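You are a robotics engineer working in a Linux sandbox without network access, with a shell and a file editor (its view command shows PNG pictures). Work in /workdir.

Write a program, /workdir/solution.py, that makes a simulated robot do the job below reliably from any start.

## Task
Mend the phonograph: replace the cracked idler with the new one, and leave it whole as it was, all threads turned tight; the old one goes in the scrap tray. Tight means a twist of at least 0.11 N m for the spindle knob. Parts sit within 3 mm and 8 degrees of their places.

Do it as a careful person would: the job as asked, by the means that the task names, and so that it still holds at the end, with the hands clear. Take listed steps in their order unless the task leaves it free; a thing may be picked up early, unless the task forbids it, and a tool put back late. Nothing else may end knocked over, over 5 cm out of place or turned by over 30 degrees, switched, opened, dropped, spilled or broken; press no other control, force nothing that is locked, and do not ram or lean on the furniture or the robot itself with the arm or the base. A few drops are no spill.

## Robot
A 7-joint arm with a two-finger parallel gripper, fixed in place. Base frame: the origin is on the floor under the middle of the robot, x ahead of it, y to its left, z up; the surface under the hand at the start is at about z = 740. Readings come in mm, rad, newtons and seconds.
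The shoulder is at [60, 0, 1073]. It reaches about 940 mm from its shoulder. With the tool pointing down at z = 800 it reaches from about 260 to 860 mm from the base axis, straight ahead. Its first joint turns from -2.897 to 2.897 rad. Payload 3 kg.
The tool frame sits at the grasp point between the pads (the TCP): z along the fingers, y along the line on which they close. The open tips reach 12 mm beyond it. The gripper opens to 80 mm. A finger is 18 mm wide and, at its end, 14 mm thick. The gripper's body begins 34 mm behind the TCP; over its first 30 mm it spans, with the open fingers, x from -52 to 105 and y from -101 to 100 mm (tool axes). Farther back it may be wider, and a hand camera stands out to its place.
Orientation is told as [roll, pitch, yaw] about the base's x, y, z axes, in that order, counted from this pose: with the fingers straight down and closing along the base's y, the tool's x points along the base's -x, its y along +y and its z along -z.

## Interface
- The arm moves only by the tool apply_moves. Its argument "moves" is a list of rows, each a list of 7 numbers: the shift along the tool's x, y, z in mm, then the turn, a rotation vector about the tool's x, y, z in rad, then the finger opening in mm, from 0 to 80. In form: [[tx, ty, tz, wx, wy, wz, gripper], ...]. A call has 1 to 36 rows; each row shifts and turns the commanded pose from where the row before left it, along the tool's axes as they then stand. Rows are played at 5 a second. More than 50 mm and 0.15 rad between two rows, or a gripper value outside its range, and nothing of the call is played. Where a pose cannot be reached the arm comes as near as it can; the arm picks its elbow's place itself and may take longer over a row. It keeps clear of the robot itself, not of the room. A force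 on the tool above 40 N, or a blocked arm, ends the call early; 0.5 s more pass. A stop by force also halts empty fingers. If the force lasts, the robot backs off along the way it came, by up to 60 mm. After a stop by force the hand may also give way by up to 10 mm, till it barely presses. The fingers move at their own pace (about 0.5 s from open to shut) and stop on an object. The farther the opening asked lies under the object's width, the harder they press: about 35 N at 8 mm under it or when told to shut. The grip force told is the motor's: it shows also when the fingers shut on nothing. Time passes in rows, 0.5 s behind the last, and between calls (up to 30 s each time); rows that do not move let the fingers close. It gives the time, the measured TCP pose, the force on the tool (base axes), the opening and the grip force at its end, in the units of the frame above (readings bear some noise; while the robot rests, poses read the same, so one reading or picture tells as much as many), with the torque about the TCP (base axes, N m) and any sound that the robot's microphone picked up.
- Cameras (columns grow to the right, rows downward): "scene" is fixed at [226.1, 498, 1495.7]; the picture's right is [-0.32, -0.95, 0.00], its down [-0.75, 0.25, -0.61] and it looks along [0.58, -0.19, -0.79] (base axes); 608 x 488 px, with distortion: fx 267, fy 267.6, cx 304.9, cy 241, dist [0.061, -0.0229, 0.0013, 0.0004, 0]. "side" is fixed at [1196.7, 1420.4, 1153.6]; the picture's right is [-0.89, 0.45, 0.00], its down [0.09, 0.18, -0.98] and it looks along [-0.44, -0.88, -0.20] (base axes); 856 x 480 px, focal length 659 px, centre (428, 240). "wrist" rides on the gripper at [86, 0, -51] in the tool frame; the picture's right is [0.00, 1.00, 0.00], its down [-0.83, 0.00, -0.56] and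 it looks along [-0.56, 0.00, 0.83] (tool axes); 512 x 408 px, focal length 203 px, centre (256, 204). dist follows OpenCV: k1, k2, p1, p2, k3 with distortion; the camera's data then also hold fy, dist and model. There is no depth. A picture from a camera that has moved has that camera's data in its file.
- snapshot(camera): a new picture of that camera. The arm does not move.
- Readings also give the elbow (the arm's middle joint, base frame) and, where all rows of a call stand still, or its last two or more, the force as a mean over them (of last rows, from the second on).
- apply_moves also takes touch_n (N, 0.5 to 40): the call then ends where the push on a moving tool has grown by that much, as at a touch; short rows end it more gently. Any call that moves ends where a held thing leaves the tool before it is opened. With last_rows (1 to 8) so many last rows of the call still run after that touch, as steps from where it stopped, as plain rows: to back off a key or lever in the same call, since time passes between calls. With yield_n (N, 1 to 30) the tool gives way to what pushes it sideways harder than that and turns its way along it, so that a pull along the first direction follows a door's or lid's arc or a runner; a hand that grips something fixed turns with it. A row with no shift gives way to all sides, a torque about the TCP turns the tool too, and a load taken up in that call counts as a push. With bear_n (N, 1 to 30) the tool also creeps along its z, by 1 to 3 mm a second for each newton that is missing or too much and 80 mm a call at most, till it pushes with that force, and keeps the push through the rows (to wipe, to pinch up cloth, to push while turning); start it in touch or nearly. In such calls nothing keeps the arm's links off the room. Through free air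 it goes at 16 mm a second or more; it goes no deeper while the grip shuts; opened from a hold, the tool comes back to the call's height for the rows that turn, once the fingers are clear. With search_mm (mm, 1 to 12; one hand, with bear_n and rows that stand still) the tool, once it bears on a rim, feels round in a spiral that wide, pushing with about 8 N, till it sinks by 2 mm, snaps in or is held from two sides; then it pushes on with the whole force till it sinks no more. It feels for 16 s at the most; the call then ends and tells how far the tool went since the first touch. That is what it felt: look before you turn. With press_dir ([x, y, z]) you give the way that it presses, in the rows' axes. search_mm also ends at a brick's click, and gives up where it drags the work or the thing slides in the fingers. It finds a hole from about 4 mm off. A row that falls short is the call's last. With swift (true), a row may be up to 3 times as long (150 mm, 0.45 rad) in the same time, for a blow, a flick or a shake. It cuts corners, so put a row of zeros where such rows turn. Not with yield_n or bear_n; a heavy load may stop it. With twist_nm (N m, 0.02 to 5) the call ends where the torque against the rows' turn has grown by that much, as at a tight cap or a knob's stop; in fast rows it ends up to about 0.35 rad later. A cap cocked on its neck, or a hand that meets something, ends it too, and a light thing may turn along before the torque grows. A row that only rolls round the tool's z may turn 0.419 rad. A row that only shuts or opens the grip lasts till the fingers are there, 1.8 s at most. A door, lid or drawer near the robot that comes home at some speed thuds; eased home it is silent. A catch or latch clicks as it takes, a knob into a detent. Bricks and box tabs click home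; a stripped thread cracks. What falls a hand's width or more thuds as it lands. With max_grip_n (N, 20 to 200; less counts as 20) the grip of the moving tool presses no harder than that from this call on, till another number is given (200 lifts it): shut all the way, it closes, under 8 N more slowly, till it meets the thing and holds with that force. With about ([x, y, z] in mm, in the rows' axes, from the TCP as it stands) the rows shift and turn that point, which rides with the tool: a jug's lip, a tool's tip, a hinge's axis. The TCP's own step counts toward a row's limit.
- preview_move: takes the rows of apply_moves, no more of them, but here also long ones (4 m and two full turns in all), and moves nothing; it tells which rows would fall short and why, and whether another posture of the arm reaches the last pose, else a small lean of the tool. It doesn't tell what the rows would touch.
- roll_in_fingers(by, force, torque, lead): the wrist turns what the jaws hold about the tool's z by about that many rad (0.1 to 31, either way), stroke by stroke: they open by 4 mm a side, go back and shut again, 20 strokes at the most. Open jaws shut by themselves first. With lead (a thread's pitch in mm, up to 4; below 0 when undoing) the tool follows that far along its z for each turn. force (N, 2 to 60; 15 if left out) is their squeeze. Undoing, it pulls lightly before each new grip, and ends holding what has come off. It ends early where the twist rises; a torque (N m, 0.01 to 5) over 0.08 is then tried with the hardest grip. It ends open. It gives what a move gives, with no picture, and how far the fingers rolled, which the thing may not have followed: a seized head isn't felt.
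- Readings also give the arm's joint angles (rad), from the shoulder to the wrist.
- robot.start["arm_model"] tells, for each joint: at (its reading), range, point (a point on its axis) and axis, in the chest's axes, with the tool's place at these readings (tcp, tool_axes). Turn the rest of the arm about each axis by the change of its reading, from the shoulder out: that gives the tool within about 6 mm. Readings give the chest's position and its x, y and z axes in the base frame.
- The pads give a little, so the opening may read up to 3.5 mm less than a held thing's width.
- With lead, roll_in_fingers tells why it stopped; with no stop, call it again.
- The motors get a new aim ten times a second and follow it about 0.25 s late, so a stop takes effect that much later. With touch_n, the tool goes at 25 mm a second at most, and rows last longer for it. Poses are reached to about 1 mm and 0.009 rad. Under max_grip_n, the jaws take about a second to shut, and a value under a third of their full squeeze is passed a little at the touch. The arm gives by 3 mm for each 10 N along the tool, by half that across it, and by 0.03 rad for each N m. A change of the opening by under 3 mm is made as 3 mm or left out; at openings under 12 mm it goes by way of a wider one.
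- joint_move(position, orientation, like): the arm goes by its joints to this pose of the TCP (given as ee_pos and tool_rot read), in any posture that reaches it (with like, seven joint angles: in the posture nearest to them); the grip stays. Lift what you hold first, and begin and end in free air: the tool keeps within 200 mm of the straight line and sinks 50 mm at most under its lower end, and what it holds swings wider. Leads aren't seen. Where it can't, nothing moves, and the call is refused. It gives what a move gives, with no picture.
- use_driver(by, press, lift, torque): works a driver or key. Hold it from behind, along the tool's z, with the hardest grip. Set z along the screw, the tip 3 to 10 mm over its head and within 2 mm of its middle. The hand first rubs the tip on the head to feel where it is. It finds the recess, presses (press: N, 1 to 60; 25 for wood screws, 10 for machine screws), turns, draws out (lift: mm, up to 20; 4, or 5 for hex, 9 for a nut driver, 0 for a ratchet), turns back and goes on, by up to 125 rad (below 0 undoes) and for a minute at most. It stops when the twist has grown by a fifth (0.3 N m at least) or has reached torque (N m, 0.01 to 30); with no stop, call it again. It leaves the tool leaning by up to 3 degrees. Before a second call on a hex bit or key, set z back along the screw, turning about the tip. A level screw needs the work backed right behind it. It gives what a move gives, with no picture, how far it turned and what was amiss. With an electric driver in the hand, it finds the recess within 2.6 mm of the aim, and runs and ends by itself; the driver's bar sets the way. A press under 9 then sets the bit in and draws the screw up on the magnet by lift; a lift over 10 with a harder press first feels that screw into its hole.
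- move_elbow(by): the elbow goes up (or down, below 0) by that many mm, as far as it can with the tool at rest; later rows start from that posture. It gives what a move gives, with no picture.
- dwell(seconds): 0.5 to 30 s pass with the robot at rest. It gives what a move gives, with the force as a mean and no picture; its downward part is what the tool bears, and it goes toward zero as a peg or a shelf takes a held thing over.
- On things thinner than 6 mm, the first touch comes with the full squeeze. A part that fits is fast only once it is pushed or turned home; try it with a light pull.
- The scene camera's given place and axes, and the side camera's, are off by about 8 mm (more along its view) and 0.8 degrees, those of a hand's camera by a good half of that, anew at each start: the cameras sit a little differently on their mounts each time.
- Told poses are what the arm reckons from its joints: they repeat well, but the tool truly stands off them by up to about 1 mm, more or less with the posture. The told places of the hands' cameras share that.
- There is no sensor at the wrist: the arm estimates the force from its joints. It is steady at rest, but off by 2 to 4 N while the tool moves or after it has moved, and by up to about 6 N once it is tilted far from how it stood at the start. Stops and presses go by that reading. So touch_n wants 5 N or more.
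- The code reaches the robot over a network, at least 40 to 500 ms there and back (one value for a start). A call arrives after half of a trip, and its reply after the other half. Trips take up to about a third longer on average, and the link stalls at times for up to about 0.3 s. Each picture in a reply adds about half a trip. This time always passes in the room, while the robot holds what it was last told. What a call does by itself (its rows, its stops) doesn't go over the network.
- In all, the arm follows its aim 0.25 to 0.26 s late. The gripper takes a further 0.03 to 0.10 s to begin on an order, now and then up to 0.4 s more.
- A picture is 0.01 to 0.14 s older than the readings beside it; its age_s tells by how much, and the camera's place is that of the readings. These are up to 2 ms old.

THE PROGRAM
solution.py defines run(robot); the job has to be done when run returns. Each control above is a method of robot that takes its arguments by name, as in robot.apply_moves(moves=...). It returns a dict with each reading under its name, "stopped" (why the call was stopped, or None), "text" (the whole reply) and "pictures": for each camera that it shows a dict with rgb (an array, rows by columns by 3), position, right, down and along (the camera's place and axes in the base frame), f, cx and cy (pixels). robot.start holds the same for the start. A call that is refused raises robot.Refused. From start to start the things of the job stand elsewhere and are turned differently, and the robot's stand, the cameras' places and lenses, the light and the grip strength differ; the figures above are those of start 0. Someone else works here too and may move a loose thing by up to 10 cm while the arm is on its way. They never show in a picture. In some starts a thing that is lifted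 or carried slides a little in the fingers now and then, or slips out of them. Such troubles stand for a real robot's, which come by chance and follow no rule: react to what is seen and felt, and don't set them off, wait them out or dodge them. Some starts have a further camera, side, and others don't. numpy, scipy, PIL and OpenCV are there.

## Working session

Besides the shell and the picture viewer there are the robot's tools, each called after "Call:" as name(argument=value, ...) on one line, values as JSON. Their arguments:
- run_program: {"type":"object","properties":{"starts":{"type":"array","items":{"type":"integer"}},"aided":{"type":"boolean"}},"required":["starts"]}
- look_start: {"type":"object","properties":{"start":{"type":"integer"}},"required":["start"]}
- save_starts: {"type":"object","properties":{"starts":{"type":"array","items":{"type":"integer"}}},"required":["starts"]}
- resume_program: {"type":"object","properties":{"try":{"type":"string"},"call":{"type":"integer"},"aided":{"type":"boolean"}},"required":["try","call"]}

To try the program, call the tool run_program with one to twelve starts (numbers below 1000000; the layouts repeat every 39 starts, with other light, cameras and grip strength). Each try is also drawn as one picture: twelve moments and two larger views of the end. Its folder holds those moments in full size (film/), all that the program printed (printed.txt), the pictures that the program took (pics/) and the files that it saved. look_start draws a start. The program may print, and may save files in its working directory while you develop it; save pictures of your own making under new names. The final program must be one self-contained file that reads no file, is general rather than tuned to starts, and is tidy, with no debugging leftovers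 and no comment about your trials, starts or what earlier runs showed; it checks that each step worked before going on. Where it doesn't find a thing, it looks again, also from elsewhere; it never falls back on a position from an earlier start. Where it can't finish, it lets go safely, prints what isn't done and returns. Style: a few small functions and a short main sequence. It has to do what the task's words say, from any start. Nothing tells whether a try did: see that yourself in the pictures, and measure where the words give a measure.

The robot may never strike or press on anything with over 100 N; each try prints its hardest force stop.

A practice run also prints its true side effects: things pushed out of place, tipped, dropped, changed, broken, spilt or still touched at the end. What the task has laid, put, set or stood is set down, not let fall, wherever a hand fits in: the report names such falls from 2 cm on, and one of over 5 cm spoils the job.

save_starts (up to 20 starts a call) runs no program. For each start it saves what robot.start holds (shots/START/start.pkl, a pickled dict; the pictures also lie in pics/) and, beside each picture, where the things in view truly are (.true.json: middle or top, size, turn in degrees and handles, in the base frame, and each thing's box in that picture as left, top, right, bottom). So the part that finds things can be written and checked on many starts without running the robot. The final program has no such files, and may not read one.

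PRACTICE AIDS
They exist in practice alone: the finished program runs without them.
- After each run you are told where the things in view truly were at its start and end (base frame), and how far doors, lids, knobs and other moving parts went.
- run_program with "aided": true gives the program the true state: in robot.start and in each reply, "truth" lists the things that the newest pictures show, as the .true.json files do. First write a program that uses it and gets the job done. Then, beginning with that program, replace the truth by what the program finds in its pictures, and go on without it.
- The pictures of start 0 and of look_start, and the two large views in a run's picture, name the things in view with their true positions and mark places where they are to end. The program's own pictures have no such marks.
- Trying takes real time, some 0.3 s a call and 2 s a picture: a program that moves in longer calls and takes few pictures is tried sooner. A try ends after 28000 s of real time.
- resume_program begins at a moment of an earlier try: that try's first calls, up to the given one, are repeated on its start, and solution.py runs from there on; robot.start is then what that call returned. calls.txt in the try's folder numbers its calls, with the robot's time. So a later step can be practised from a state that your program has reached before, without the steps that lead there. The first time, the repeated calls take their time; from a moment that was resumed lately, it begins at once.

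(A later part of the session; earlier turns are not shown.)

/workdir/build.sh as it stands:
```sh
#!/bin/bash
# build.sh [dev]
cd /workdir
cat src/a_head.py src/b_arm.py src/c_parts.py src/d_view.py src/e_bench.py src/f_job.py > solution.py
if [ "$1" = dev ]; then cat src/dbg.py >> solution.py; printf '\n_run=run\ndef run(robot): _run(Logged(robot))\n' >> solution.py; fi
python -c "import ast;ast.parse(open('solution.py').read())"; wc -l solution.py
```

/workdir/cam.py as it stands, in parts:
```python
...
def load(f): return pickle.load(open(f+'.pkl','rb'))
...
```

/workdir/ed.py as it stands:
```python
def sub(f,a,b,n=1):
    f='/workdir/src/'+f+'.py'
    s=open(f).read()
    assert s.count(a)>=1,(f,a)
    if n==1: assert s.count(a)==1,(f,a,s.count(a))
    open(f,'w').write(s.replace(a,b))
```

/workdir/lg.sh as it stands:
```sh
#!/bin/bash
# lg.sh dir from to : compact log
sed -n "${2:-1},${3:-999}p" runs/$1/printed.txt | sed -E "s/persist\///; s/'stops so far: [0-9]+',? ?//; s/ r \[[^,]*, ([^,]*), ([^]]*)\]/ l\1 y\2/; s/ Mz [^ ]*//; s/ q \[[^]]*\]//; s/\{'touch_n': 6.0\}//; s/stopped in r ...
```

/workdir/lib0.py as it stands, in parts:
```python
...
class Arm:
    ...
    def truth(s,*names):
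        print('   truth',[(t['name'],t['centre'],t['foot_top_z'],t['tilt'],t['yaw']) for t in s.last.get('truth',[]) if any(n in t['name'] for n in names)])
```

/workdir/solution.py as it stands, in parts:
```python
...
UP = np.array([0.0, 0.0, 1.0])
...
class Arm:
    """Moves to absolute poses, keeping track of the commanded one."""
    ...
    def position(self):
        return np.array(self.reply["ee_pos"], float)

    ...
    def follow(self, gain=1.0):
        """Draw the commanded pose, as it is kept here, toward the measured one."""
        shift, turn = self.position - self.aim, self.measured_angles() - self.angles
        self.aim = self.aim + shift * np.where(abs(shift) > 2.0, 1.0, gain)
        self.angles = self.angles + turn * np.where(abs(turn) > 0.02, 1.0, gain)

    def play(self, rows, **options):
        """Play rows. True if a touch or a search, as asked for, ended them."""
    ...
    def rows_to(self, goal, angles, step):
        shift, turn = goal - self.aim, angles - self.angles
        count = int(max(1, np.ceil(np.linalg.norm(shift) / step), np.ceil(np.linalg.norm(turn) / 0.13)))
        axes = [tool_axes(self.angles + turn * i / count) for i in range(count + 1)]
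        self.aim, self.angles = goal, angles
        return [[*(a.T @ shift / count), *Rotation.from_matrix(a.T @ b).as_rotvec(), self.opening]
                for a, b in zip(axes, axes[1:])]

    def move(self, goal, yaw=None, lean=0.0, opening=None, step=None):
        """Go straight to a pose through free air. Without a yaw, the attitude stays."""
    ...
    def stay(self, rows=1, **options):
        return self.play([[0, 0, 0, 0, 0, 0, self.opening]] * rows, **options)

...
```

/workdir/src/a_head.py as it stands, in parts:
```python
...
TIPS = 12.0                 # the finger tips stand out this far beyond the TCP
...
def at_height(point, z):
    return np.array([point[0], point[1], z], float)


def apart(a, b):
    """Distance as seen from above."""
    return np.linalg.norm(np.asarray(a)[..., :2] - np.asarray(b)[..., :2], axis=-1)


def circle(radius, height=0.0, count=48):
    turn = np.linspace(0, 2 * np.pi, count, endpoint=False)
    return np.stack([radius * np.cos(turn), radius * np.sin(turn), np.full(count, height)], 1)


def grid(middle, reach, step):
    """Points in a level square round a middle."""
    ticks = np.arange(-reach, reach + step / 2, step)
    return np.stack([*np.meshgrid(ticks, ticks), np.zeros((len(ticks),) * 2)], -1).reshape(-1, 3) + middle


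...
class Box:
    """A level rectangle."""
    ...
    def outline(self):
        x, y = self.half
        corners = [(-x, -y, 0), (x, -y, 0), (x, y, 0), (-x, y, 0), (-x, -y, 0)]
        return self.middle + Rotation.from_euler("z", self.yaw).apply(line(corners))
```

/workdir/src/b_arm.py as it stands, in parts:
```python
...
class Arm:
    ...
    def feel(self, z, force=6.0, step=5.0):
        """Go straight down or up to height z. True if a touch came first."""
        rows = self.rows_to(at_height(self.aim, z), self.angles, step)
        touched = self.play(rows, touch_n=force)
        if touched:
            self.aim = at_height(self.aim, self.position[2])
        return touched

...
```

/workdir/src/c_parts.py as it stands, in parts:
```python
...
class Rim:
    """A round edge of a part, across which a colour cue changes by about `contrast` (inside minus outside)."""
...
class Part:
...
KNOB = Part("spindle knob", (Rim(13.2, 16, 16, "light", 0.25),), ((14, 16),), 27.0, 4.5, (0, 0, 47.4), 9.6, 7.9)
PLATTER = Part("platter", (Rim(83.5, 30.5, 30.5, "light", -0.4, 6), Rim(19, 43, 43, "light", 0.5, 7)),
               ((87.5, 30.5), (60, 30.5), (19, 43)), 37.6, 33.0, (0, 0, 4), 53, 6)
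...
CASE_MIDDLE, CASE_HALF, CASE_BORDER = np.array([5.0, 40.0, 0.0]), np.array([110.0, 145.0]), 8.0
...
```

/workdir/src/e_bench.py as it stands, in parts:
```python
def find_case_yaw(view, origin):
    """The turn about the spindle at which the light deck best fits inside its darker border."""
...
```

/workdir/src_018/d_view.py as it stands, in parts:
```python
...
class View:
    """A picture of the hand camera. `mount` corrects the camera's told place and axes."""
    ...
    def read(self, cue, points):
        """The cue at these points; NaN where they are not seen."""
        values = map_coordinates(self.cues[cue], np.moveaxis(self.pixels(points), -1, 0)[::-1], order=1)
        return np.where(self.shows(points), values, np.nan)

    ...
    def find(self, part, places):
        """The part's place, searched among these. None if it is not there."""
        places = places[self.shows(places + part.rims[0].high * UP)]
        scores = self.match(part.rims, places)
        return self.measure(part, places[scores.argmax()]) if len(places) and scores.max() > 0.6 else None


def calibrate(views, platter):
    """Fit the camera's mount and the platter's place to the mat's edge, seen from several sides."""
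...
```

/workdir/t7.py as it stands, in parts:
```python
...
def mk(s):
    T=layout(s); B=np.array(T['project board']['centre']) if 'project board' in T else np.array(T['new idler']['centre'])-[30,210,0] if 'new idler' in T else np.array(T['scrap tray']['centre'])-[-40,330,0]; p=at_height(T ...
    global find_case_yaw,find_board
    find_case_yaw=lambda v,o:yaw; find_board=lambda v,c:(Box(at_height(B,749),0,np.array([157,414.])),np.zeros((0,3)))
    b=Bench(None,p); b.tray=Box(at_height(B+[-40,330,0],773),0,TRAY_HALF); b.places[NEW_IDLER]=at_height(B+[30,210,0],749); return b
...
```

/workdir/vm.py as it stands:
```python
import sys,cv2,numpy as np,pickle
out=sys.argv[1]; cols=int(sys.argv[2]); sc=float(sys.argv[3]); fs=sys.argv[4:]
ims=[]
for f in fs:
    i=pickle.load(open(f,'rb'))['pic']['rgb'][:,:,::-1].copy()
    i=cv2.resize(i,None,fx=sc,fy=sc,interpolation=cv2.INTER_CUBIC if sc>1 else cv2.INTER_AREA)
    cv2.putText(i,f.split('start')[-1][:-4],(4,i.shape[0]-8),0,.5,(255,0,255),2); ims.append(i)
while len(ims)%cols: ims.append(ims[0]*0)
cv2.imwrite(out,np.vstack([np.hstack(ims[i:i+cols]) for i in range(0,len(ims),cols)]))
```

View /workdir/pics/m1.png

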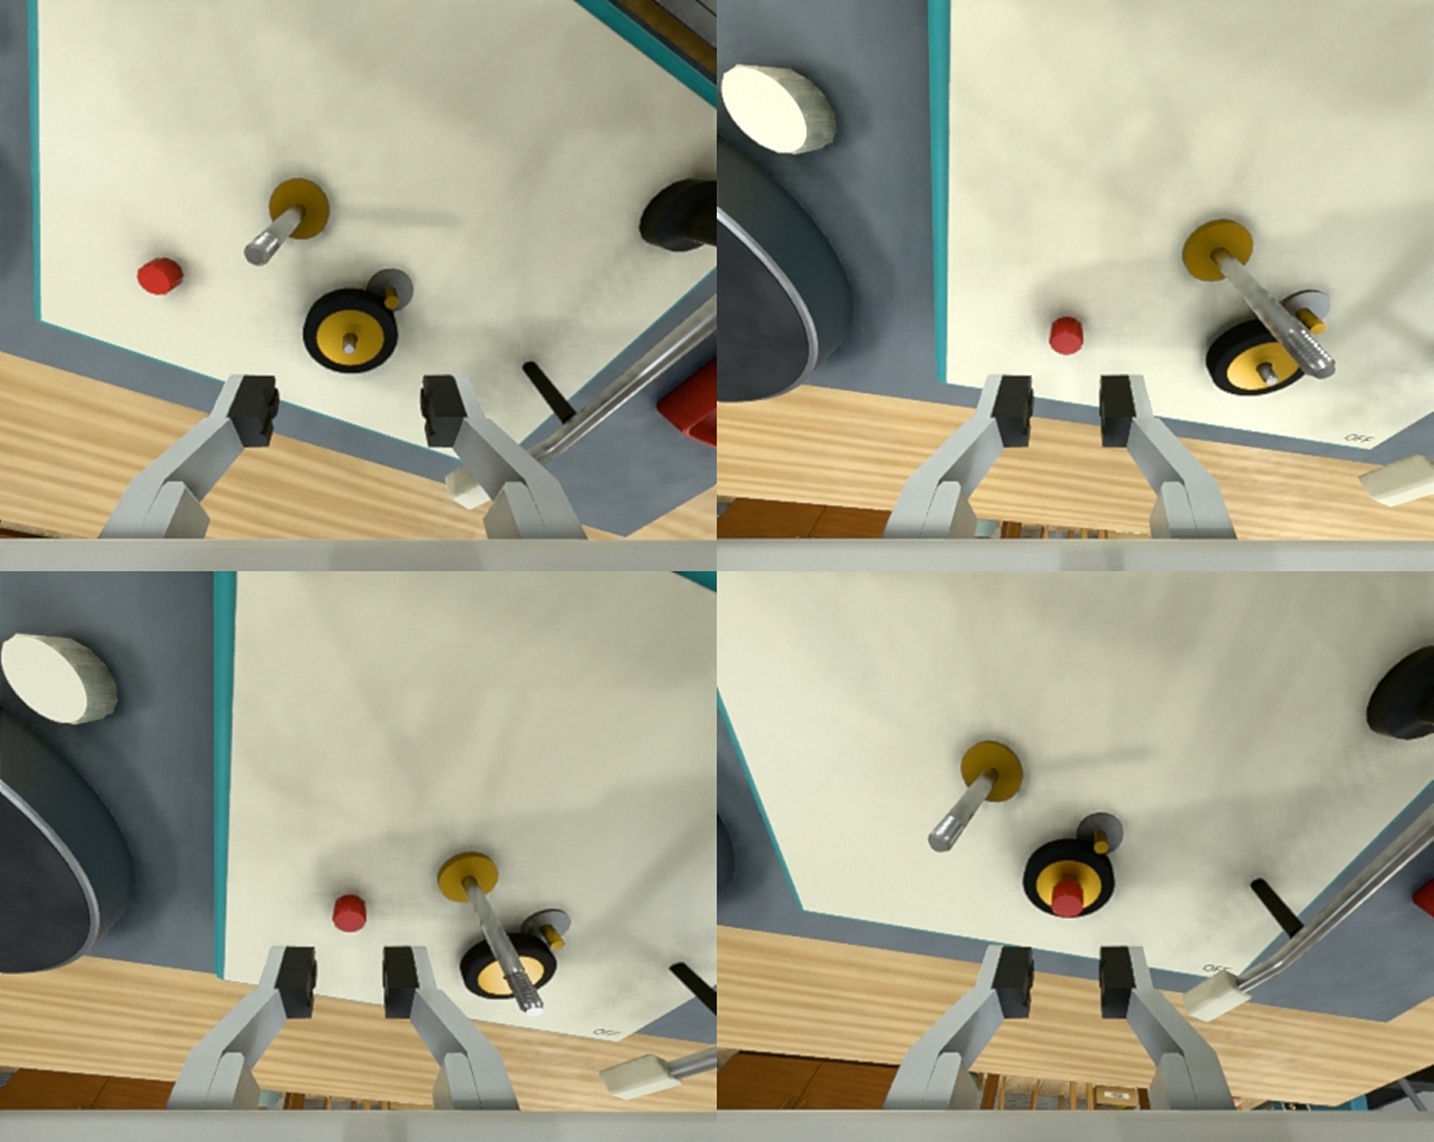

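```bash
cd /workdir && cat > vt.py <<'EOF'
import pickle,glob,time,re,os
exec(''.join(open(f'/workdir/src/{n}.py').read() for n in ('a_head','b_arm','c_parts','d_view','e_bench')))
def L(f,mount=np.zeros(6)):
    d=pickle.load(open(f,'rb'))
    v=View(d['pic'],np.array(d['ee']),Rotation.from_euler('xyz',d['rot']).as_matrix()@np.diag([-1.,1,-1]),d['w'],mount)
    v.truth={t['name']:t for t in d['truth'] or [] if 'centre' in t}; v.tag=d['tag']; return v
def logof(run):
    f=f'/workdir/runs/{run}/log.txt'
    return open(f if os.path.exists(f) else f'/workdir/runs/{run}/printed.txt').read()
def replay(run):
    c=f'/workdir/runs/{run}/cal.pk'
    if os.path.exists(c): return pickle.load(open(c,'rb'))
    vs=[L(f) for f in sorted(glob.glob(f'/workdir/runs/{run}/v*.pkl'))[:6]]
    z=float(re.search(r'survey/touch_top/feel.*? p \[[^,]*, [^,]*, ([^]]*)\]',logof(run)).group(1))
    p=at_height(vs[0].truth['phonograph platter']['centre'],z-TIPS-(KNOB.seat[2]+KNOB.height-PLATTER.seat[2]))
    r=calibrate(vs,p); pickle.dump(r,open(c,'wb')); return r
RUNS=[f'019_start{s}' for s in (10,22,0,1,3,9,17,24,32,5,13,30)]+['018_start20']
EOF
cat > t9.py <<'EOF'
exec(open('vt.py').read())
for run in RUNS[:5]:
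    m,p=replay(run); o=p-PLATTER.seat
    for f in sorted(glob.glob(f'runs/{run}/v*.pkl'))[7:9]:
        v=L(f,m)
        if apart(v.tcp,o)>80: continue
        print(run,f[-7:-4],v.tag[8:30],end=' ')
        for cue in('warm','light','red'):
            print(cue,' '.join('%.2f'%np.nanmedian(v.read(cue,o+circle(r,4))) for r in (7,9,10,11,12,13,14,16)),end=' | ')
        print()
EOF
python t9.py; python vm.py pics/m2.png 2 1.2 runs/019_start10/v101.pkl runs/019_start13/v159.pkl runs/019_start5/v122.pkl runs/019_start13/v081.pkl
```

```text
019_start10 081 put_aside/take_off/tak warm 0.81 0.81 0.79 0.59 0.19 0.06 0.06 0.06 | light 4.68 4.71 4.71 4.80 4.99 5.07 5.14 5.27 | red 0.12 0.12 0.12 0.11 0.04 0.00 -0.00 0.00 | 
019_start10 093 scrap/take_off/take/lo warm 0.81 0.80 0.79 0.61 0.20 0.07 0.06 0.06 | light 4.66 4.70 4.71 4.81 4.93 5.01 5.07 5.19 | red 0.12 0.12 0.12 0.11 0.04 0.00 0.00 0.00 | 
019_start22 081 put_aside/take_off/tak warm 0.81 0.80 0.78 0.57 0.17 0.08 0.07 0.07 | light 4.67 4.70 4.71 4.82 5.01 5.11 5.19 5.30 | red 0.12 0.12 0.12 0.11 0.03 0.00 -0.00 0.00 | 
019_start22 093 scrap/take_off/take/lo warm 0.79 0.80 0.78 0.62 0.19 0.08 0.07 0.08 | light 4.62 4.61 4.63 4.73 4.92 5.00 5.08 5.21 | red 0.12 0.12 0.12 0.11 0.04 0.00 0.00 0.00 | 
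019_start0 072 put_aside/take_off/tak warm 0.15 0.13 0.13 0.14 0.13 0.12 0.12 0.11 | light 3.13 3.18 3.24 3.31 3.33 3.39 3.46 3.58 | red 0.06 0.07 0.07 0.07 0.06 0.06 0.06 0.05 | 
019_start0 085 put_aside/take_off/tak warm 0.83 0.83 0.82 0.72 0.36 0.12 0.11 0.11 | light 4.74 4.78 4.80 4.79 4.93 5.18 5.25 5.39 | red 0.16 0.16 0.16 0.15 0.09 0.04 0.04 0.04 | 
019_start1 071 put_aside/take_off/tak warm -0.08 -0.06 -0.05 -0.05 -0.05 -0.05 -0.05 -0.04 | light 2.81 2.92 2.93 2.93 2.95 3.01 3.12 3.29 | red -0.06 -0.06 -0.06 -0.06 -0.05 -0.05 -0.05 -0.05 | 
019_start1 084 put_aside/take_off/tak warm 0.80 0.81 0.79 0.57 0.18 0.08 0.07 0.08 | light 4.65 4.67 4.68 4.76 4.97 5.05 5.08 5.23 | red 0.13 0.13 0.13 0.12 0.04 0.01 0.01 0.01 | 
019_start3 081 put_aside/take_off/tak warm 0.80 0.79 0.78 0.67 0.24 0.07 0.07 0.07 | light 4.66 4.69 4.70 4.73 5.00 5.10 5.16 5.30 | red 0.14 0.14 0.14 0.13 0.06 0.02 0.01 0.02 | 
019_start3 093 scrap/take_off/take/lo warm 0.79 0.79 0.78 0.69 0.31 0.08 0.07 0.07 | light 4.67 4.66 4.69 4.81 4.92 5.03 5.10 5.25 | red 0.14 0.14 0.14 0.13 0.08 0.02 0.02 0.02 | 
```

View /workdir/pics/m2.png

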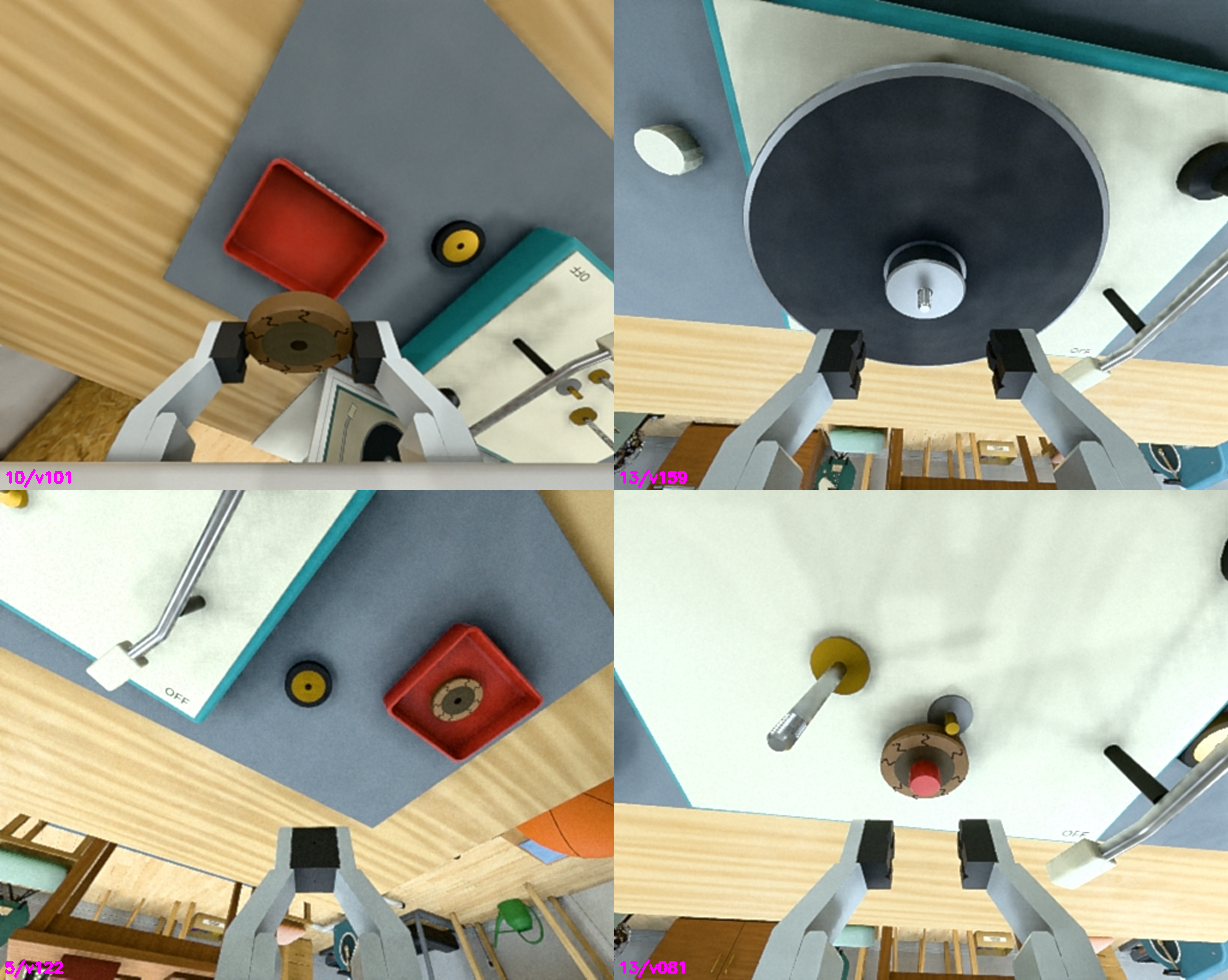

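```bash
cd /workdir && cat > t9.py <<'EOF'
exec(open('vt.py').read())
BOSS=Part("bearing",(Rim(11.2,0,4,"warm",0.5),),((11,4),),0,0,(0,0,0),0,0)
def yaw2(view,origin,around,g):
    inner, outer = (Box(CASE_MIDDLE, 0.0, CASE_HALF - CASE_BORDER + grow).outline() for grow in (-g, g))
    def contrast(yaw):
        turn = Rotation.from_euler("z", yaw)
        lights = [view.read("light", origin + turn.apply(box)) for box in (inner, outer)]
        return np.nanmean(lights[0]) - np.nanmean(lights[1])
    return max(around+np.arange(-.4,.4,.004),key=contrast)
for run in RUNS:
    m,p=replay(run); o=p-PLATTER.seat; fs=sorted(glob.glob(f'runs/{run}/v*.pkl')); y0=find_case_yaw(L(fs[0],m),o)
    print(run,o.round(1),'%.1f'%np.degrees(y0),L(fs[0]).truth['phonograph case']['yaw']-90,end=' :')
    for f in fs[6:]:
        v=L(f,m)
        if apart(v.tcp,o)>75 or 'phonograph platter' in v.truth and 0: continue
        on=apart(v.tcp,o)<10
        mark=PLATTER if on else BOSS
        q=v.find(mark,grid(o+mark.seat,40,2 if mark is BOSS else 4))
        if q is None: print(f[-7:-4],'NONE',end=' | '); continue
        oo=q-mark.seat
        print(f[-7:-4],mark.name[0],'%.1f,%.1f'%tuple((oo-o)[:2]),'y%.1f/%.1f'%tuple(np.degrees(yaw2(v,oo,y0,g)-y0) for g in (4,1.5)),end=' | ')
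    print()
EOF
python t9.py
```

```text
019_start10 [704.1 158.5 789.9] -0.8 -1.0 :068 p -0.5,-0.2 y1.6/-0.2 | 081 b -0.6,-0.0 y0.2/0.0 | 093 b -0.9,-0.3 y0.2/0.2 | 127 b -0.8,-0.1 y0.5/-0.2 | 132 b -0.3,0.0 y0.0/-0.5 | 145 b -0.8,-0.3 y0.5/0.0 | 157 b -0.6,-0.3 y0.5/-0.2 | 172 b 26.2,-0.6 y-0.9/-1.6 | 180 b 26.1,-0.9 y-0.9/-1.4 | 193 b 25.2,-0.6 y-1.8/-1.6 | 198 b 25.8,-0.9 y-1.6/-1.4 | 211 b 25.5,-0.6 y-1.1/-1.1 | 
019_start22 [709.3 152.9 789.8] 2.0 2.0 :068 p -0.5,-0.5 y1.6/-0.5 | 081 b -0.5,-0.2 y-0.2/0.0 | 093 b -0.5,-0.2 y-1.1/-0.2 | 125 b -0.6,-0.5 y-0.9/0.0 | 130 b -0.0,-0.5 y-0.2/-0.5 | 143 b -0.4,-0.2 y-0.2/0.0 | 163 p -2.2,-1.3 y0.9/-0.9 | 
019_start0 [627.1 244.5 788.7] 5.2 4.0 :072 p -0.1,0.2 y1.8/-0.2 | 085 b 0.3,-0.5 y0.0/0.0 | 097 b -0.2,-0.3 y0.7/-0.2 | 130 b -0.5,-0.6 y-0.5/0.0 | 134 b -1.4,-0.8 y-0.2/-0.2 | 147 b -0.2,-0.6 y-1.4/-0.2 | 163 p -0.0,0.3 y2.3/0.2 | 
019_start1 [656.8 235.2 789.5] 1.5 2.0 :071 p -0.2,0.0 y2.1/0.0 | 084 b -0.5,-0.0 y1.6/0.5 | 096 b -0.6,-0.0 y-0.7/0.2 | 129 b -0.6,-0.1 y0.9/0.5 | 133 b -0.6,0.1 y0.5/0.2 | 146 b -0.7,-0.0 y1.6/0.5 | 165 p -0.4,0.1 y1.8/0.2 | 
019_start3 [729.6 141.9 789.5] 3.8 4.0 :068 p -0.2,-0.2 y2.1/0.7 | 081 b -0.3,-0.3 y0.5/0.7 | 093 b -0.7,-0.5 y0.9/0.9 | 125 b 0.0,-0.0 y-1.1/0.5 | 131 b 0.2,-0.7 y0.9/0.2 | 144 b -0.5,-0.5 y0.9/0.7 | 160 p -0.8,-0.7 y1.8/0.5 | 
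019_start9 [614.  251.8 789.8] -5.8 -6.0 :072 p 0.3,0.2 y-0.5/0.7 | 085 b -0.2,-0.7 y0.5/0.7 | 097 b -0.5,-0.6 y0.5/0.2 | 131 b -0.3,-0.4 y0.5/-0.7 | 135 b -0.7,0.1 y1.1/0.2 | 148 b -0.1,-0.4 y0.2/0.7 | 164 p 0.1,-0.5 y0.7/0.7 | 
019_start17 [707.2 204.3 790. ] 4.7 5.0 :068 p 0.1,-0.0 y1.6/-0.5 | 081 b -0.3,0.1 y0.2/0.2 | 093 b -1.2,-0.6 y-0.9/0.2 | 126 b -1.1,-0.5 y1.6/0.0 | 130 b -0.8,-0.4 y-0.2/-0.5 | 143 b -1.0,-0.5 y0.2/0.0 | 160 p -0.7,-0.4 y0.2/-0.5 | 
019_start24 [658.7 195.9 788.8] 2.4 3.0 :068 p -0.9,-0.8 y1.6/-0.9 | 081 b -1.0,-0.5 y0.2/0.7 | 093 b -1.1,-0.8 y-1.1/-0.2 | 130 b -1.2,-0.3 y0.9/-0.5 | 136 b -0.9,-0.5 y0.2/0.0 | 149 b -1.2,-0.5 y0.7/0.5 | 168 p -1.1,-0.0 y1.4/-0.9 | 
019_start32 [600.   87.4 789.4] 1.5 2.0 :067 p 0.1,-0.0 y1.4/0.5 | 080 b -0.1,-0.5 y0.5/0.5 | 092 b -0.0,-0.5 y0.5/0.7 | 123 b -0.1,-0.5 y1.1/0.5 | 127 b -0.2,-0.4 y0.5/0.5 | 140 b 0.0,-0.5 y-0.7/0.5 | 156 p -0.4,-0.4 y1.6/0.2 | 
019_start5 [612.2 200.6 789. ] -5.8 -5.0 :068 p 0.0,0.2 y1.8/0.2 | 081 b -0.5,-0.2 y-0.5/-0.2 | 093 b -0.4,0.0 y0.0/-0.2 | 138 b -0.5,-0.1 y0.0/-0.2 | 142 b -0.2,0.4 y-0.2/0.0 | 155 b -0.4,-0.0 y-0.5/0.0 | 171 p 0.5,-0.5 y-0.7/0.2 | 
019_start13 [733.   90.  789.7] -1.7 -1.0 :068 p -0.7,-0.6 y1.8/-0.2 | 081 b -0.8,-0.1 y1.1/0.5 | 093 b -0.8,-0.1 y-0.2/0.2 | 126 b -0.2,0.2 y-0.9/0.5 | 130 b -0.3,-0.5 y1.4/0.7 | 143 b -0.5,-0.1 y0.9/0.2 | 159 p -0.1,-0.2 y2.1/0.0 | 
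019_start30 [681.   85.  788.4] 0.6 0.0 :067 p -0.5,0.2 y-0.2/-0.5 | 080 b 0.1,-0.3 y0.7/0.5 | 092 b 0.1,-0.2 y-0.5/0.5 | 123 b 0.1,-0.2 y-0.7/0.2 | 127 b -0.2,-0.6 y0.5/0.2 | 140 b 0.7,-0.4 y0.7/-0.2 | 156 p 0.2,-0.0 y0.7/-0.2 | 
018_start20 [810.8  28.5 789. ] 0.6 0.0 :069 p -0.1,-0.1 y1.6/-0.5 | 084 NONE | 113 NONE | 143 b 0.2,-0.0 y-1.6/-0.5 | 163 NONE | 181 p 0.0,0.0 y1.4/-0.5 | 
```

```bash
cd /workdir && python - <<'EOF'
from ed import sub
sub('dbg','''class Logged:
    def __init__(s, robot):''','''_log=open('log.txt','w',buffering=1)
_print=print
def note(*a): _print(*a,file=_log)
def print(*a): note(*a); _print(*a)
class Logged:
    def __init__(s, robot):''')
sub('dbg',"print(s.n,tag,'snapshot')","note(s.n,tag,'snapshot')")
sub('dbg',"print(s.n,tag,o or","note(s.n,tag,o or")
sub('dbg',"o={k:v for k,v in kw.items() if k!='moves'}","o={k:v for k,v in kw.items() if k not in('moves','press_dir')}")
sub('dbg',"if not x.startswith(known)]","if not x.startswith(known) and name!='move_elbow']")
EOF
sed -i 's#runs/$1/printed.txt#$(ls runs/$1/log.txt runs/$1/printed.txt 2>/dev/null | head -1)#' lg.sh
./build.sh dev && cat >> solution.py <<'EOF'

def run(robot):
    robot=Logged(robot); arm=Arm(robot); arm.opening=0
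    home=arm.position.copy()
    def case():
        r=robot.snapshot(camera='wrist')
        print([(t['name'][-4:],t['centre'],t['yaw'],t['tilt']) for t in r['truth'] if t['name'] in('phonograph case','idler cap')])
    def say(n): print(n,arm.position,arm.reply['wrist_force'],'pop' in arm.reply['text'],'snap' in arm.reply['text'],arm.reply['stopped'])
    def back():
        arm.follow()
        arm.move(home+12*UP); arm.feel(home[2]-3,step=2); say('on')
        for f in (20,32):
            arm.feel(arm.aim[2]-16,force=f,step=1); say('press %d'%f)
            if 'snap' in arm.reply['text']: break
        arm.stay(2); say('rest'); case()
    for rise in (17,30,48):
        arm.play(arm.rows_to(arm.aim+rise*UP,arm.angles,50)); say('tug %d'%rise); case()
        back()
    for i in range(9):
        arm.play(arm.rows_to(arm.aim+1.5*UP,arm.angles,50)); say('slow')
        if 'pop' in arm.reply['text']: break
    case()
EOF
```

```text
908 solution.py
```

Call:
resume_program(try="019_start10", call=84, aided=true)

```text
start 10: the program ran to its end; ended at 193 s after 34 calls; force stops 0; side effects: rp clip is still touched; picture: runs/020_start10/film.png
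truly, at the start (base frame, mm): phonograph case middle [709.0, 198.0, 797.0], turned 89.0 degrees; new idler middle [767.0, 385.0, 753.0], turned 90.0 degrees; phonograph platter middle [704.0, 158.0, 814.0], turned 89.0 degrees; spindle knob middle [704.0, 158.0, 844.0], turned 89.0 degrees; scrap tray top [697.0, 505.0, 753.0], turned 90.0 degrees; phonograph leaflet middle [472.0, 175.0, 873.0], turned 90.0 degrees; scrap tray middle [697.0, 505.0, 761.0], turned 90.0 degrees
truly, at the end (base frame, mm): phonograph case middle [712.0, 198.0, 797.0], turned 89.0 degrees; new idler middle [767.0, 385.0, 753.0], turned 90.0 degrees; phonograph platter middle [793.0, -96.0, 770.0], turned 86.0 degrees; idler cap middle [749.0, 199.0, 808.0], turned 87.0 degrees; spindle knob middle [701.0, -11.0, 757.0], turned -3.0 degrees; cracked idler middle [749.0, 199.0, 797.0], turned 89.0 degrees; scrap tray top [697.0, 505.0, 753.0], turned 90.0 degrees; project board middle [737.0, 175.0, 744.0], turned 90.0 degrees; phonograph leaflet middle [472.0, 175.0, 873.0], turned 90.0 degrees; scrap tray middle [697.0, 505.0, 761.0], turned 90.0 degrees
ose now lies on the row's line, as far along as the tool got
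press 20 [746.  200.  817.9] [-3.7, -1.1, 5.0] False False stopped in row 16: the force on the tool changed by as much as was asked; the commanded pose now lies on the row's line, as far along as the tool got
press 32 [746.1 199.7 816.6] [-15.2, -4.8, 30.3] False True None
rest [746.2 199.8 816.6] [-14.6, -4.6, 29.9] False False None
[('case', [709.0, 198.0, 797.0], 89.0, 0), (' cap', [746.0, 200.0, 808.0], 88.0, 1)]
tug 30 [744.3 200.  821.6] [-2.5, -0.1, -17.3] False False None
[('case', [708.0, 199.0, 801.0], 89.0, 2), (' cap', [745.0, 200.0, 813.0], 88.0, 1)]
on [749.3 200.6 835.7] [0.6, -1.0, -14.9] False False stopped in row 4: the force on the tool changed by as much as was asked; the commanded pose now lies on the row's line, as far along as the tool got
press 20 [750.9 201.  823.3] [6.7, 0.3, -9.0] False False None
press 32 [750.8 200.4 817.7] [-2.3, -2.1, 14.3] False False None
rest [750.9 200.5 817.7] [-2.1, -2.2, 14.5] False False None
[('case', [714.0, 199.0, 797.0], 89.0, 0), (' cap', [751.0, 201.0, 808.0], 88.0, 0)]
tug 48 [748.2 201.2 850.5] [2.4, 2.0, -14.6] False False None
[('case', [715.0, 200.0, 820.0], 89.0, 14), (' cap', [749.0, 201.0, 839.0], 87.0, 14)]
on [748.4 198.6 821.6] [2.8, 0.3, -11.4] False False stopped in row 8: the force on the tool changed by as much as was asked; the commanded pose now lies on the row's line, as far along as the tool got
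press 20 [748.5 198.5 821.1] [3.0, 1.0, -10.7] False False stopped in row 14: the force on the tool changed by as much as was asked; the commanded pose now lies on the row's line, as far along as the tool got
press 32 [748.7 198.5 820.5] [-4.4, -2.2, 14.9] False False None
rest [748.8 198.6 820.4] [-4.1, -2.2, 14.5] False False None
[('case', [712.0, 198.0, 797.0], 89.0, 0), (' cap', [749.0, 199.0, 808.0], 87.0, 0)]
slow [748.8 198.6 820.3] [-3.5, -2.1, 13.0] False False None
slow [748.9 198.6 820.3] [-1.9, -1.6, 9.6] False False None
slow [748.9 198.6 820.3] [-1.0, -1.3, 7.9] False False None
slow [748.9 198.6 820.3] [0.7, -0.8, 4.4] False False None
slow [748.9 198.6 820.3] [1.8, -0.5, 2.4] False False None
slow [748.8 198.6 820.3] [3.4, -0.1, -0.9] False False None
slow [748.8 198.6 820.4] [4.1, 0.1, -2.9] False False None
slow [748.7 198.5 820.4] [6.1, 0.7, -6.3] False False None
slow [748.6 198.5 820.4] [7.1, 1.1, -8.1] False False None
[('case', [712.0, 198.0, 797.0], 89.0, 0), (' cap', [749.0, 199.0, 808.0], 87.0, 0)]
```

```bash
cd /workdir && head -8 runs/020_start10/printed.txt | cut -c1-200; ./lg.sh 020_start10 1 60 200 | grep "^[0-9]" | head -26 | cut -c1-210; cat start0/pics/000_scene.json | head -5; grep -o '"name": "[^"]*"' -h shots/10/pics/*.true.json | sort | uniq -c
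```

```text
tug 17 [745.5 198.7 834.1] [0.4, 2.0, 0.5] True False None
[('case', [709.0, 198.0, 797.0], 89.0, 0), (' cap', [746.0, 199.0, 825.0], 88.0, 1)]
on [747.  201.3 823.4] [-0.6, 0.7, 1.5] False False stopped in row 6: the force on the tool changed by as much as was asked; the commanded pose now lies on the row's line, as far along as the tool got
press 20 [746.  200.  817.9] [-3.7, -1.1, 5.0] False False stopped in row 16: the force on the tool changed by as much as was asked; the commanded pose now lies on the row's line, as far along as the 
press 32 [746.1 199.7 816.6] [-15.2, -4.8, 30.3] False True None
rest [746.2 199.8 816.6] [-14.6, -4.6, 29.9] False False None
[('case', [709.0, 198.0, 797.0], 89.0, 0), (' cap', [746.0, 200.0, 808.0], 88.0, 1)]
tug 30 [744.3 200.  821.6] [-2.5, -0.1, -17.3] False False None
1 t 146.8 p [745.5,198.7,834.1] l0.0 y0.245 F [0.4,2.0,0.5] w 13.9 28.5 el 1232 ['heard: pop']
2 case snapshot
3 back/move t 147.9 p [746.4,200.8,829.3] l-0.002 y0.245 F [-0.2,0.6,1.5] w 13.9 27.9 el 1228 
4 back/feel t 149.8 p [747.0,201.3,823.4] l0.0 y0.245 F [-0.6,0.7,1.5] w 13.7 28.2 el 1224 ['TOUCH']
5 back/feel {'touch_n': 20} t 153.7 p [746.0,200.0,817.9] l0.0 y0.245 F [-3.7,-1.1,5.0] w 13.7 28.5 el 1222 ['TOUCH']
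6 back/feel {'touch_n': 32} t 157.6 p [746.1,199.7,816.6] l-0.005 y0.245 F [-15.2,-4.8,30.3] w 13.9 28.1 el 1222 ['heard: snap']
7 back/stay t 158.7 p [746.2,199.8,816.6] l-0.005 y0.245 F [-14.9,-4.7,30.04] w 13.9 28.3 el 1222 
8 back/case snapshot
9 t 159.8 p [744.3,200.0,821.6] l0.005 y0.246 F [-2.5,-0.1,-17.3] w 13.9 28.1 el 1226 
10 case snapshot
11 back/move t 160.9 p [746.4,200.2,829.9] l0.004 y0.244 F [-3.5,0.4,-18.7] w 13.9 27.9 el 1229 
12 back/feel t 162.4 p [749.3,200.6,835.7] l0.0 y0.244 F [0.6,-1.0,-14.9] w 13.9 28.2 el 1230 ['TOUCH']
13 back/feel {'touch_n': 20} t 166.3 p [750.9,201.0,823.3] l-0.007 y0.244 F [6.7,0.3,-9.0] w 13.9 27.8 el 1222 
14 back/feel {'touch_n': 32} t 170.2 p [750.8,200.4,817.7] l-0.01 y0.244 F [-2.3,-2.1,14.3] w 13.9 28.4 el 1220 
15 back/stay t 171.3 p [750.9,200.5,817.7] l-0.01 y0.244 F [-2.33,-2.27,14.46] w 13.9 28.0 el 1220 
16 back/case snapshot
17 t 172.4 p [748.2,201.2,850.5] l0.002 y0.245 F [2.4,2.0,-14.6] w 14.1 27.7 el 1238 
18 case snapshot
19 back/move t 173.5 p [746.9,198.4,830.2] l0.002 y0.244 F [3.7,0.7,-9.8] w 13.9 28.1 el 1230 
20 back/feel t 176.0 p [748.4,198.6,821.6] l-0.002 y0.244 F [2.8,0.3,-11.4] w 13.7 27.8 el 1224 ['TOUCH']
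21 back/feel {'touch_n': 20} t 179.4 p [748.5,198.5,821.1] l-0.009 y0.243 F [3.0,1.0,-10.7] w 13.7 27.9 el 1224 ['TOUCH']
22 back/feel {'touch_n': 32} t 183.3 p [748.7,198.5,820.5] l-0.01 y0.241 F [-4.4,-2.2,14.9] w 13.7 27.6 el 1224 
23 back/stay t 184.4 p [748.8,198.6,820.4] l-0.01 y0.241 F [-4.13,-2.08,14.63] w 13.7 28.0 el 1224 
24 back/case snapshot
25 t 185.5 p [748.8,198.6,820.3] l-0.01 y0.241 F [-3.5,-2.1,13.0] w 13.7 28.4 el 1222 
26 t 186.4 p [748.9,198.6,820.3] l-0.01 y0.241 F [-1.9,-1.6,9.6] w 13.7 28.4 el 1223 
{"position": [226.1, 498.0, 1495.7], "right": [-0.317, -0.9484, 0.0], "down": [-0.7488, 0.2503, -0.6137], "along": [0.582, -0.1945, -0.7896], "f": 267.0, "cx": 304.9, "cy": 241.0, "fy": 267.6, "dist": [0.061, -0.0229, 0.0013, 0.0004, 0], "model": "radial", "age_s": 0.076}      3 "name": "new idler"
      3 "name": "phonograph case"
      3 "name": "phonograph leaflet"
      3 "name": "phonograph platter"
      6 "name": "scrap tray"
      3 "name": "spindle knob"
```

```bash
cd /workdir && ./build.sh dev && cat >> solution.py <<'EOF'

def run(robot):
    robot=Logged(robot); arm=Arm(robot); arm.opening=0
    def case():
        r=robot.snapshot(camera='wrist')
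        print([(t['name'][-4:],t['centre'],t['yaw'],t['tilt']) for t in r['truth'] if t['name'] in('phonograph case','idler cap')])
    def say(n):
        print(n,arm.position,arm.reply['wrist_force'],arm.reply['moment'],'pop' in arm.reply['text'],(arm.reply['stopped'] or '')[:30])
        if 'pop' in arm.reply['text']: case(); raise SystemExit
    try:
        arm.play([[0,0,-3,0,0,0,0]]*5); say('neutral')
        for i in range(6):
            arm.play([[0,0,-2,0,0,0,0]]); say('up')
        case()
        for name,k,a in (('twist',5,.14),('rockx',3,.03),('rocky',4,.03),('rockx',3,.06),('rocky',4,.06)):
            for sg,n in((1,4),(-1,8),(1,4)):
                row=[0]*7; row[k]=sg*a
                arm.play([row]*n); say(name)
            case()
    except SystemExit: pass
EOF
```

```text
908 solution.py
```

Call:
resume_program(try="020_start10", call=91, aided=true)

```text
start 10: the program crashed; ended at 184 s after 21 calls; force stops 0; side effects: none; picture: runs/021_start10/film.png
truly, at the start (base frame, mm): phonograph case middle [709.0, 198.0, 797.0], turned 89.0 degrees; new idler middle [767.0, 385.0, 753.0], turned 90.0 degrees; phonograph platter middle [704.0, 158.0, 814.0], turned 89.0 degrees; spindle knob middle [704.0, 158.0, 844.0], turned 89.0 degrees; scrap tray top [697.0, 505.0, 753.0], turned 90.0 degrees; phonograph leaflet middle [472.0, 175.0, 873.0], turned 90.0 degrees; scrap tray middle [697.0, 505.0, 761.0], turned 90.0 degrees
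truly, at the end (base frame, mm): phonograph case middle [713.0, 195.0, 797.0], turned 88.0 degrees; new idler middle [767.0, 385.0, 753.0], turned 90.0 degrees; phonograph platter middle [793.0, -96.0, 770.0], turned 86.0 degrees; idler cap middle [750.0, 196.0, 808.0], turned 87.0 degrees; spindle knob middle [702.0, -12.0, 757.0], turned -3.0 degrees; cracked idler middle [750.0, 196.0, 797.0], turned 89.0 degrees; scrap tray top [697.0, 505.0, 753.0], turned 90.0 degrees; project board middle [737.0, 175.0, 744.0], turned 90.0 degrees; phonograph leaflet middle [472.0, 175.0, 873.0], turned 90.0 degrees; scrap tray middle [697.0, 505.0, 761.0], turned 90.0 degrees
neutral [746.3 200.  816.7] [-2.8, -1.4, 4.8] [-0.2, -0.11, -0.01] False 
up [746.3 200.  816.8] [-1.4, -1.4, 1.2] [-0.19, -0.11, -0.01] False 
up [746.2 200.  816.8] [0.4, -1.2, -3.7] [-0.2, -0.13, -0.03] False 
up [746.1 200.  816.8] [1.9, -0.7, -7.1] [-0.22, -0.13, -0.04] False 
up [746.  200.  816.9] [3.9, -0.2, -11.1] [-0.2, -0.15, -0.01] False 
up [745.5 200.  818.1] [1.1, -0.3, -13.3] [-0.21, -0.06, 0.09] False 
up [745.4 201.1 821.2] [-3.3, 0.1, -16.6] [-0.24, -0.07, 0.12] False 
[('case', [709.0, 199.0, 801.0], 90.0, 2), (' cap', [746.0, 201.0, 812.0], 87.0, 1)]
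twist [746.2 200.8 823.4] [-2.3, 1.0, -16.2] [-0.01, -0.24, 0.2] False 
twist [746.7 200.7 823.5] [-1.3, -0.3, -14.0] [0.02, -0.25, 0.24] False 
twist [746.9 200.6 823.3] [-0.8, 0.4, -13.3] [-0.03, -0.27, 0.12] False 
[('case', [711.0, 199.0, 802.0], 89.0, 3), (' cap', [748.0, 201.0, 814.0], 86.0, 2)]
rockx [746.6 201.1 823.8] [-1.0, 2.3, -12.9] [0.17, 0.26, 0.28] False 
rockx [747.2 200.  823.8] [1.5, -1.9, -13.8] [-0.32, 0.06, 0.01] False 
rockx [747.2 201.4 824.1] [2.0, 1.5, -12.7] [0.08, -0.1, 0.05] False 
[('case', [711.0, 200.0, 801.0], 90.0, 2), (' cap', [748.0, 201.0, 812.0], 87.0, 2)]
rocky [747.7 201.3 824.7] [3.7, 2.0, -12.1] [0.17, -0.19, 0.2] False 
rocky [746.  200.7 823.3] [1.0, 1.7, -13.4] [-0.08, 0.35, 0.09] False 
rocky [747.  201.1 824.8] [4.3, 2.4, -13.8] [0.11, 0.16, 0.14] False 
[('case', [711.0, 199.0, 800.0], 90.0, 2), (' cap', [748.0, 201.0, 811.0], 87.0, 1)]
Traceback (most recent call last):
  File "solution.py", line 926, in run
    arm.play([row]*n); say(name)
    ~~~~~~~~^^^^^^^^^
  File "solution.py", line 145, in play
    raise Trouble(f"the arm was stopped ({stop})")
<run_path>.Trouble: the arm was stopped (stopped in row 4: the held thing left the tool; the commanded pose is now the measured one)
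```

```bash
cd /workdir && sed -n '83,93p' runs/020_start10/calls.txt; cat runs/021_start10/printed.txt | cut -c1-150
```

```text
83 144.8 s apply_moves
84 145.9 s apply_moves
85 146.8 s apply_moves
86 146.9 s snapshot
87 147.9 s apply_moves
88 149.8 s apply_moves
89 153.7 s apply_moves
90 157.6 s apply_moves
91 158.7 s apply_moves
92 158.8 s snapshot
93 159.8 s apply_moves
neutral [746.3 200.  816.7] [-2.8, -1.4, 4.8] [-0.2, -0.11, -0.01] False 
up [746.3 200.  816.8] [-1.4, -1.4, 1.2] [-0.19, -0.11, -0.01] False 
up [746.2 200.  816.8] [0.4, -1.2, -3.7] [-0.2, -0.13, -0.03] False 
up [746.1 200.  816.8] [1.9, -0.7, -7.1] [-0.22, -0.13, -0.04] False 
up [746.  200.  816.9] [3.9, -0.2, -11.1] [-0.2, -0.15, -0.01] False 
up [745.5 200.  818.1] [1.1, -0.3, -13.3] [-0.21, -0.06, 0.09] False 
up [745.4 201.1 821.2] [-3.3, 0.1, -16.6] [-0.24, -0.07, 0.12] False 
[('case', [709.0, 199.0, 801.0], 90.0, 2), (' cap', [746.0, 201.0, 812.0], 87.0, 1)]
twist [746.2 200.8 823.4] [-2.3, 1.0, -16.2] [-0.01, -0.24, 0.2] False 
twist [746.7 200.7 823.5] [-1.3, -0.3, -14.0] [0.02, -0.25, 0.24] False 
twist [746.9 200.6 823.3] [-0.8, 0.4, -13.3] [-0.03, -0.27, 0.12] False 
[('case', [711.0, 199.0, 802.0], 89.0, 3), (' cap', [748.0, 201.0, 814.0], 86.0, 2)]
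rockx [746.6 201.1 823.8] [-1.0, 2.3, -12.9] [0.17, 0.26, 0.28] False 
rockx [747.2 200.  823.8] [1.5, -1.9, -13.8] [-0.32, 0.06, 0.01] False 
rockx [747.2 201.4 824.1] [2.0, 1.5, -12.7] [0.08, -0.1, 0.05] False 
[('case', [711.0, 200.0, 801.0], 90.0, 2), (' cap', [748.0, 201.0, 812.0], 87.0, 2)]
rocky [747.7 201.3 824.7] [3.7, 2.0, -12.1] [0.17, -0.19, 0.2] False 
rocky [746.  200.7 823.3] [1.0, 1.7, -13.4] [-0.08, 0.35, 0.09] False 
rocky [747.  201.1 824.8] [4.3, 2.4, -13.8] [0.11, 0.16, 0.14] False 
[('case', [711.0, 199.0, 800.0], 90.0, 2), (' cap', [748.0, 201.0, 811.0], 87.0, 1)]
Traceback (most recent call last):
  File "solution.py", line 926, in run
    arm.play([row]*n); say(name)
    ~~~~~~~~^^^^^^^^^
  File "solution.py", line 145, in play
    raise Trouble(f"the arm was stopped ({stop})")
<run_path>.Trouble: the arm was stopped (stopped in row 4: the held thing left the tool; the commanded pose is now the measured one)
```

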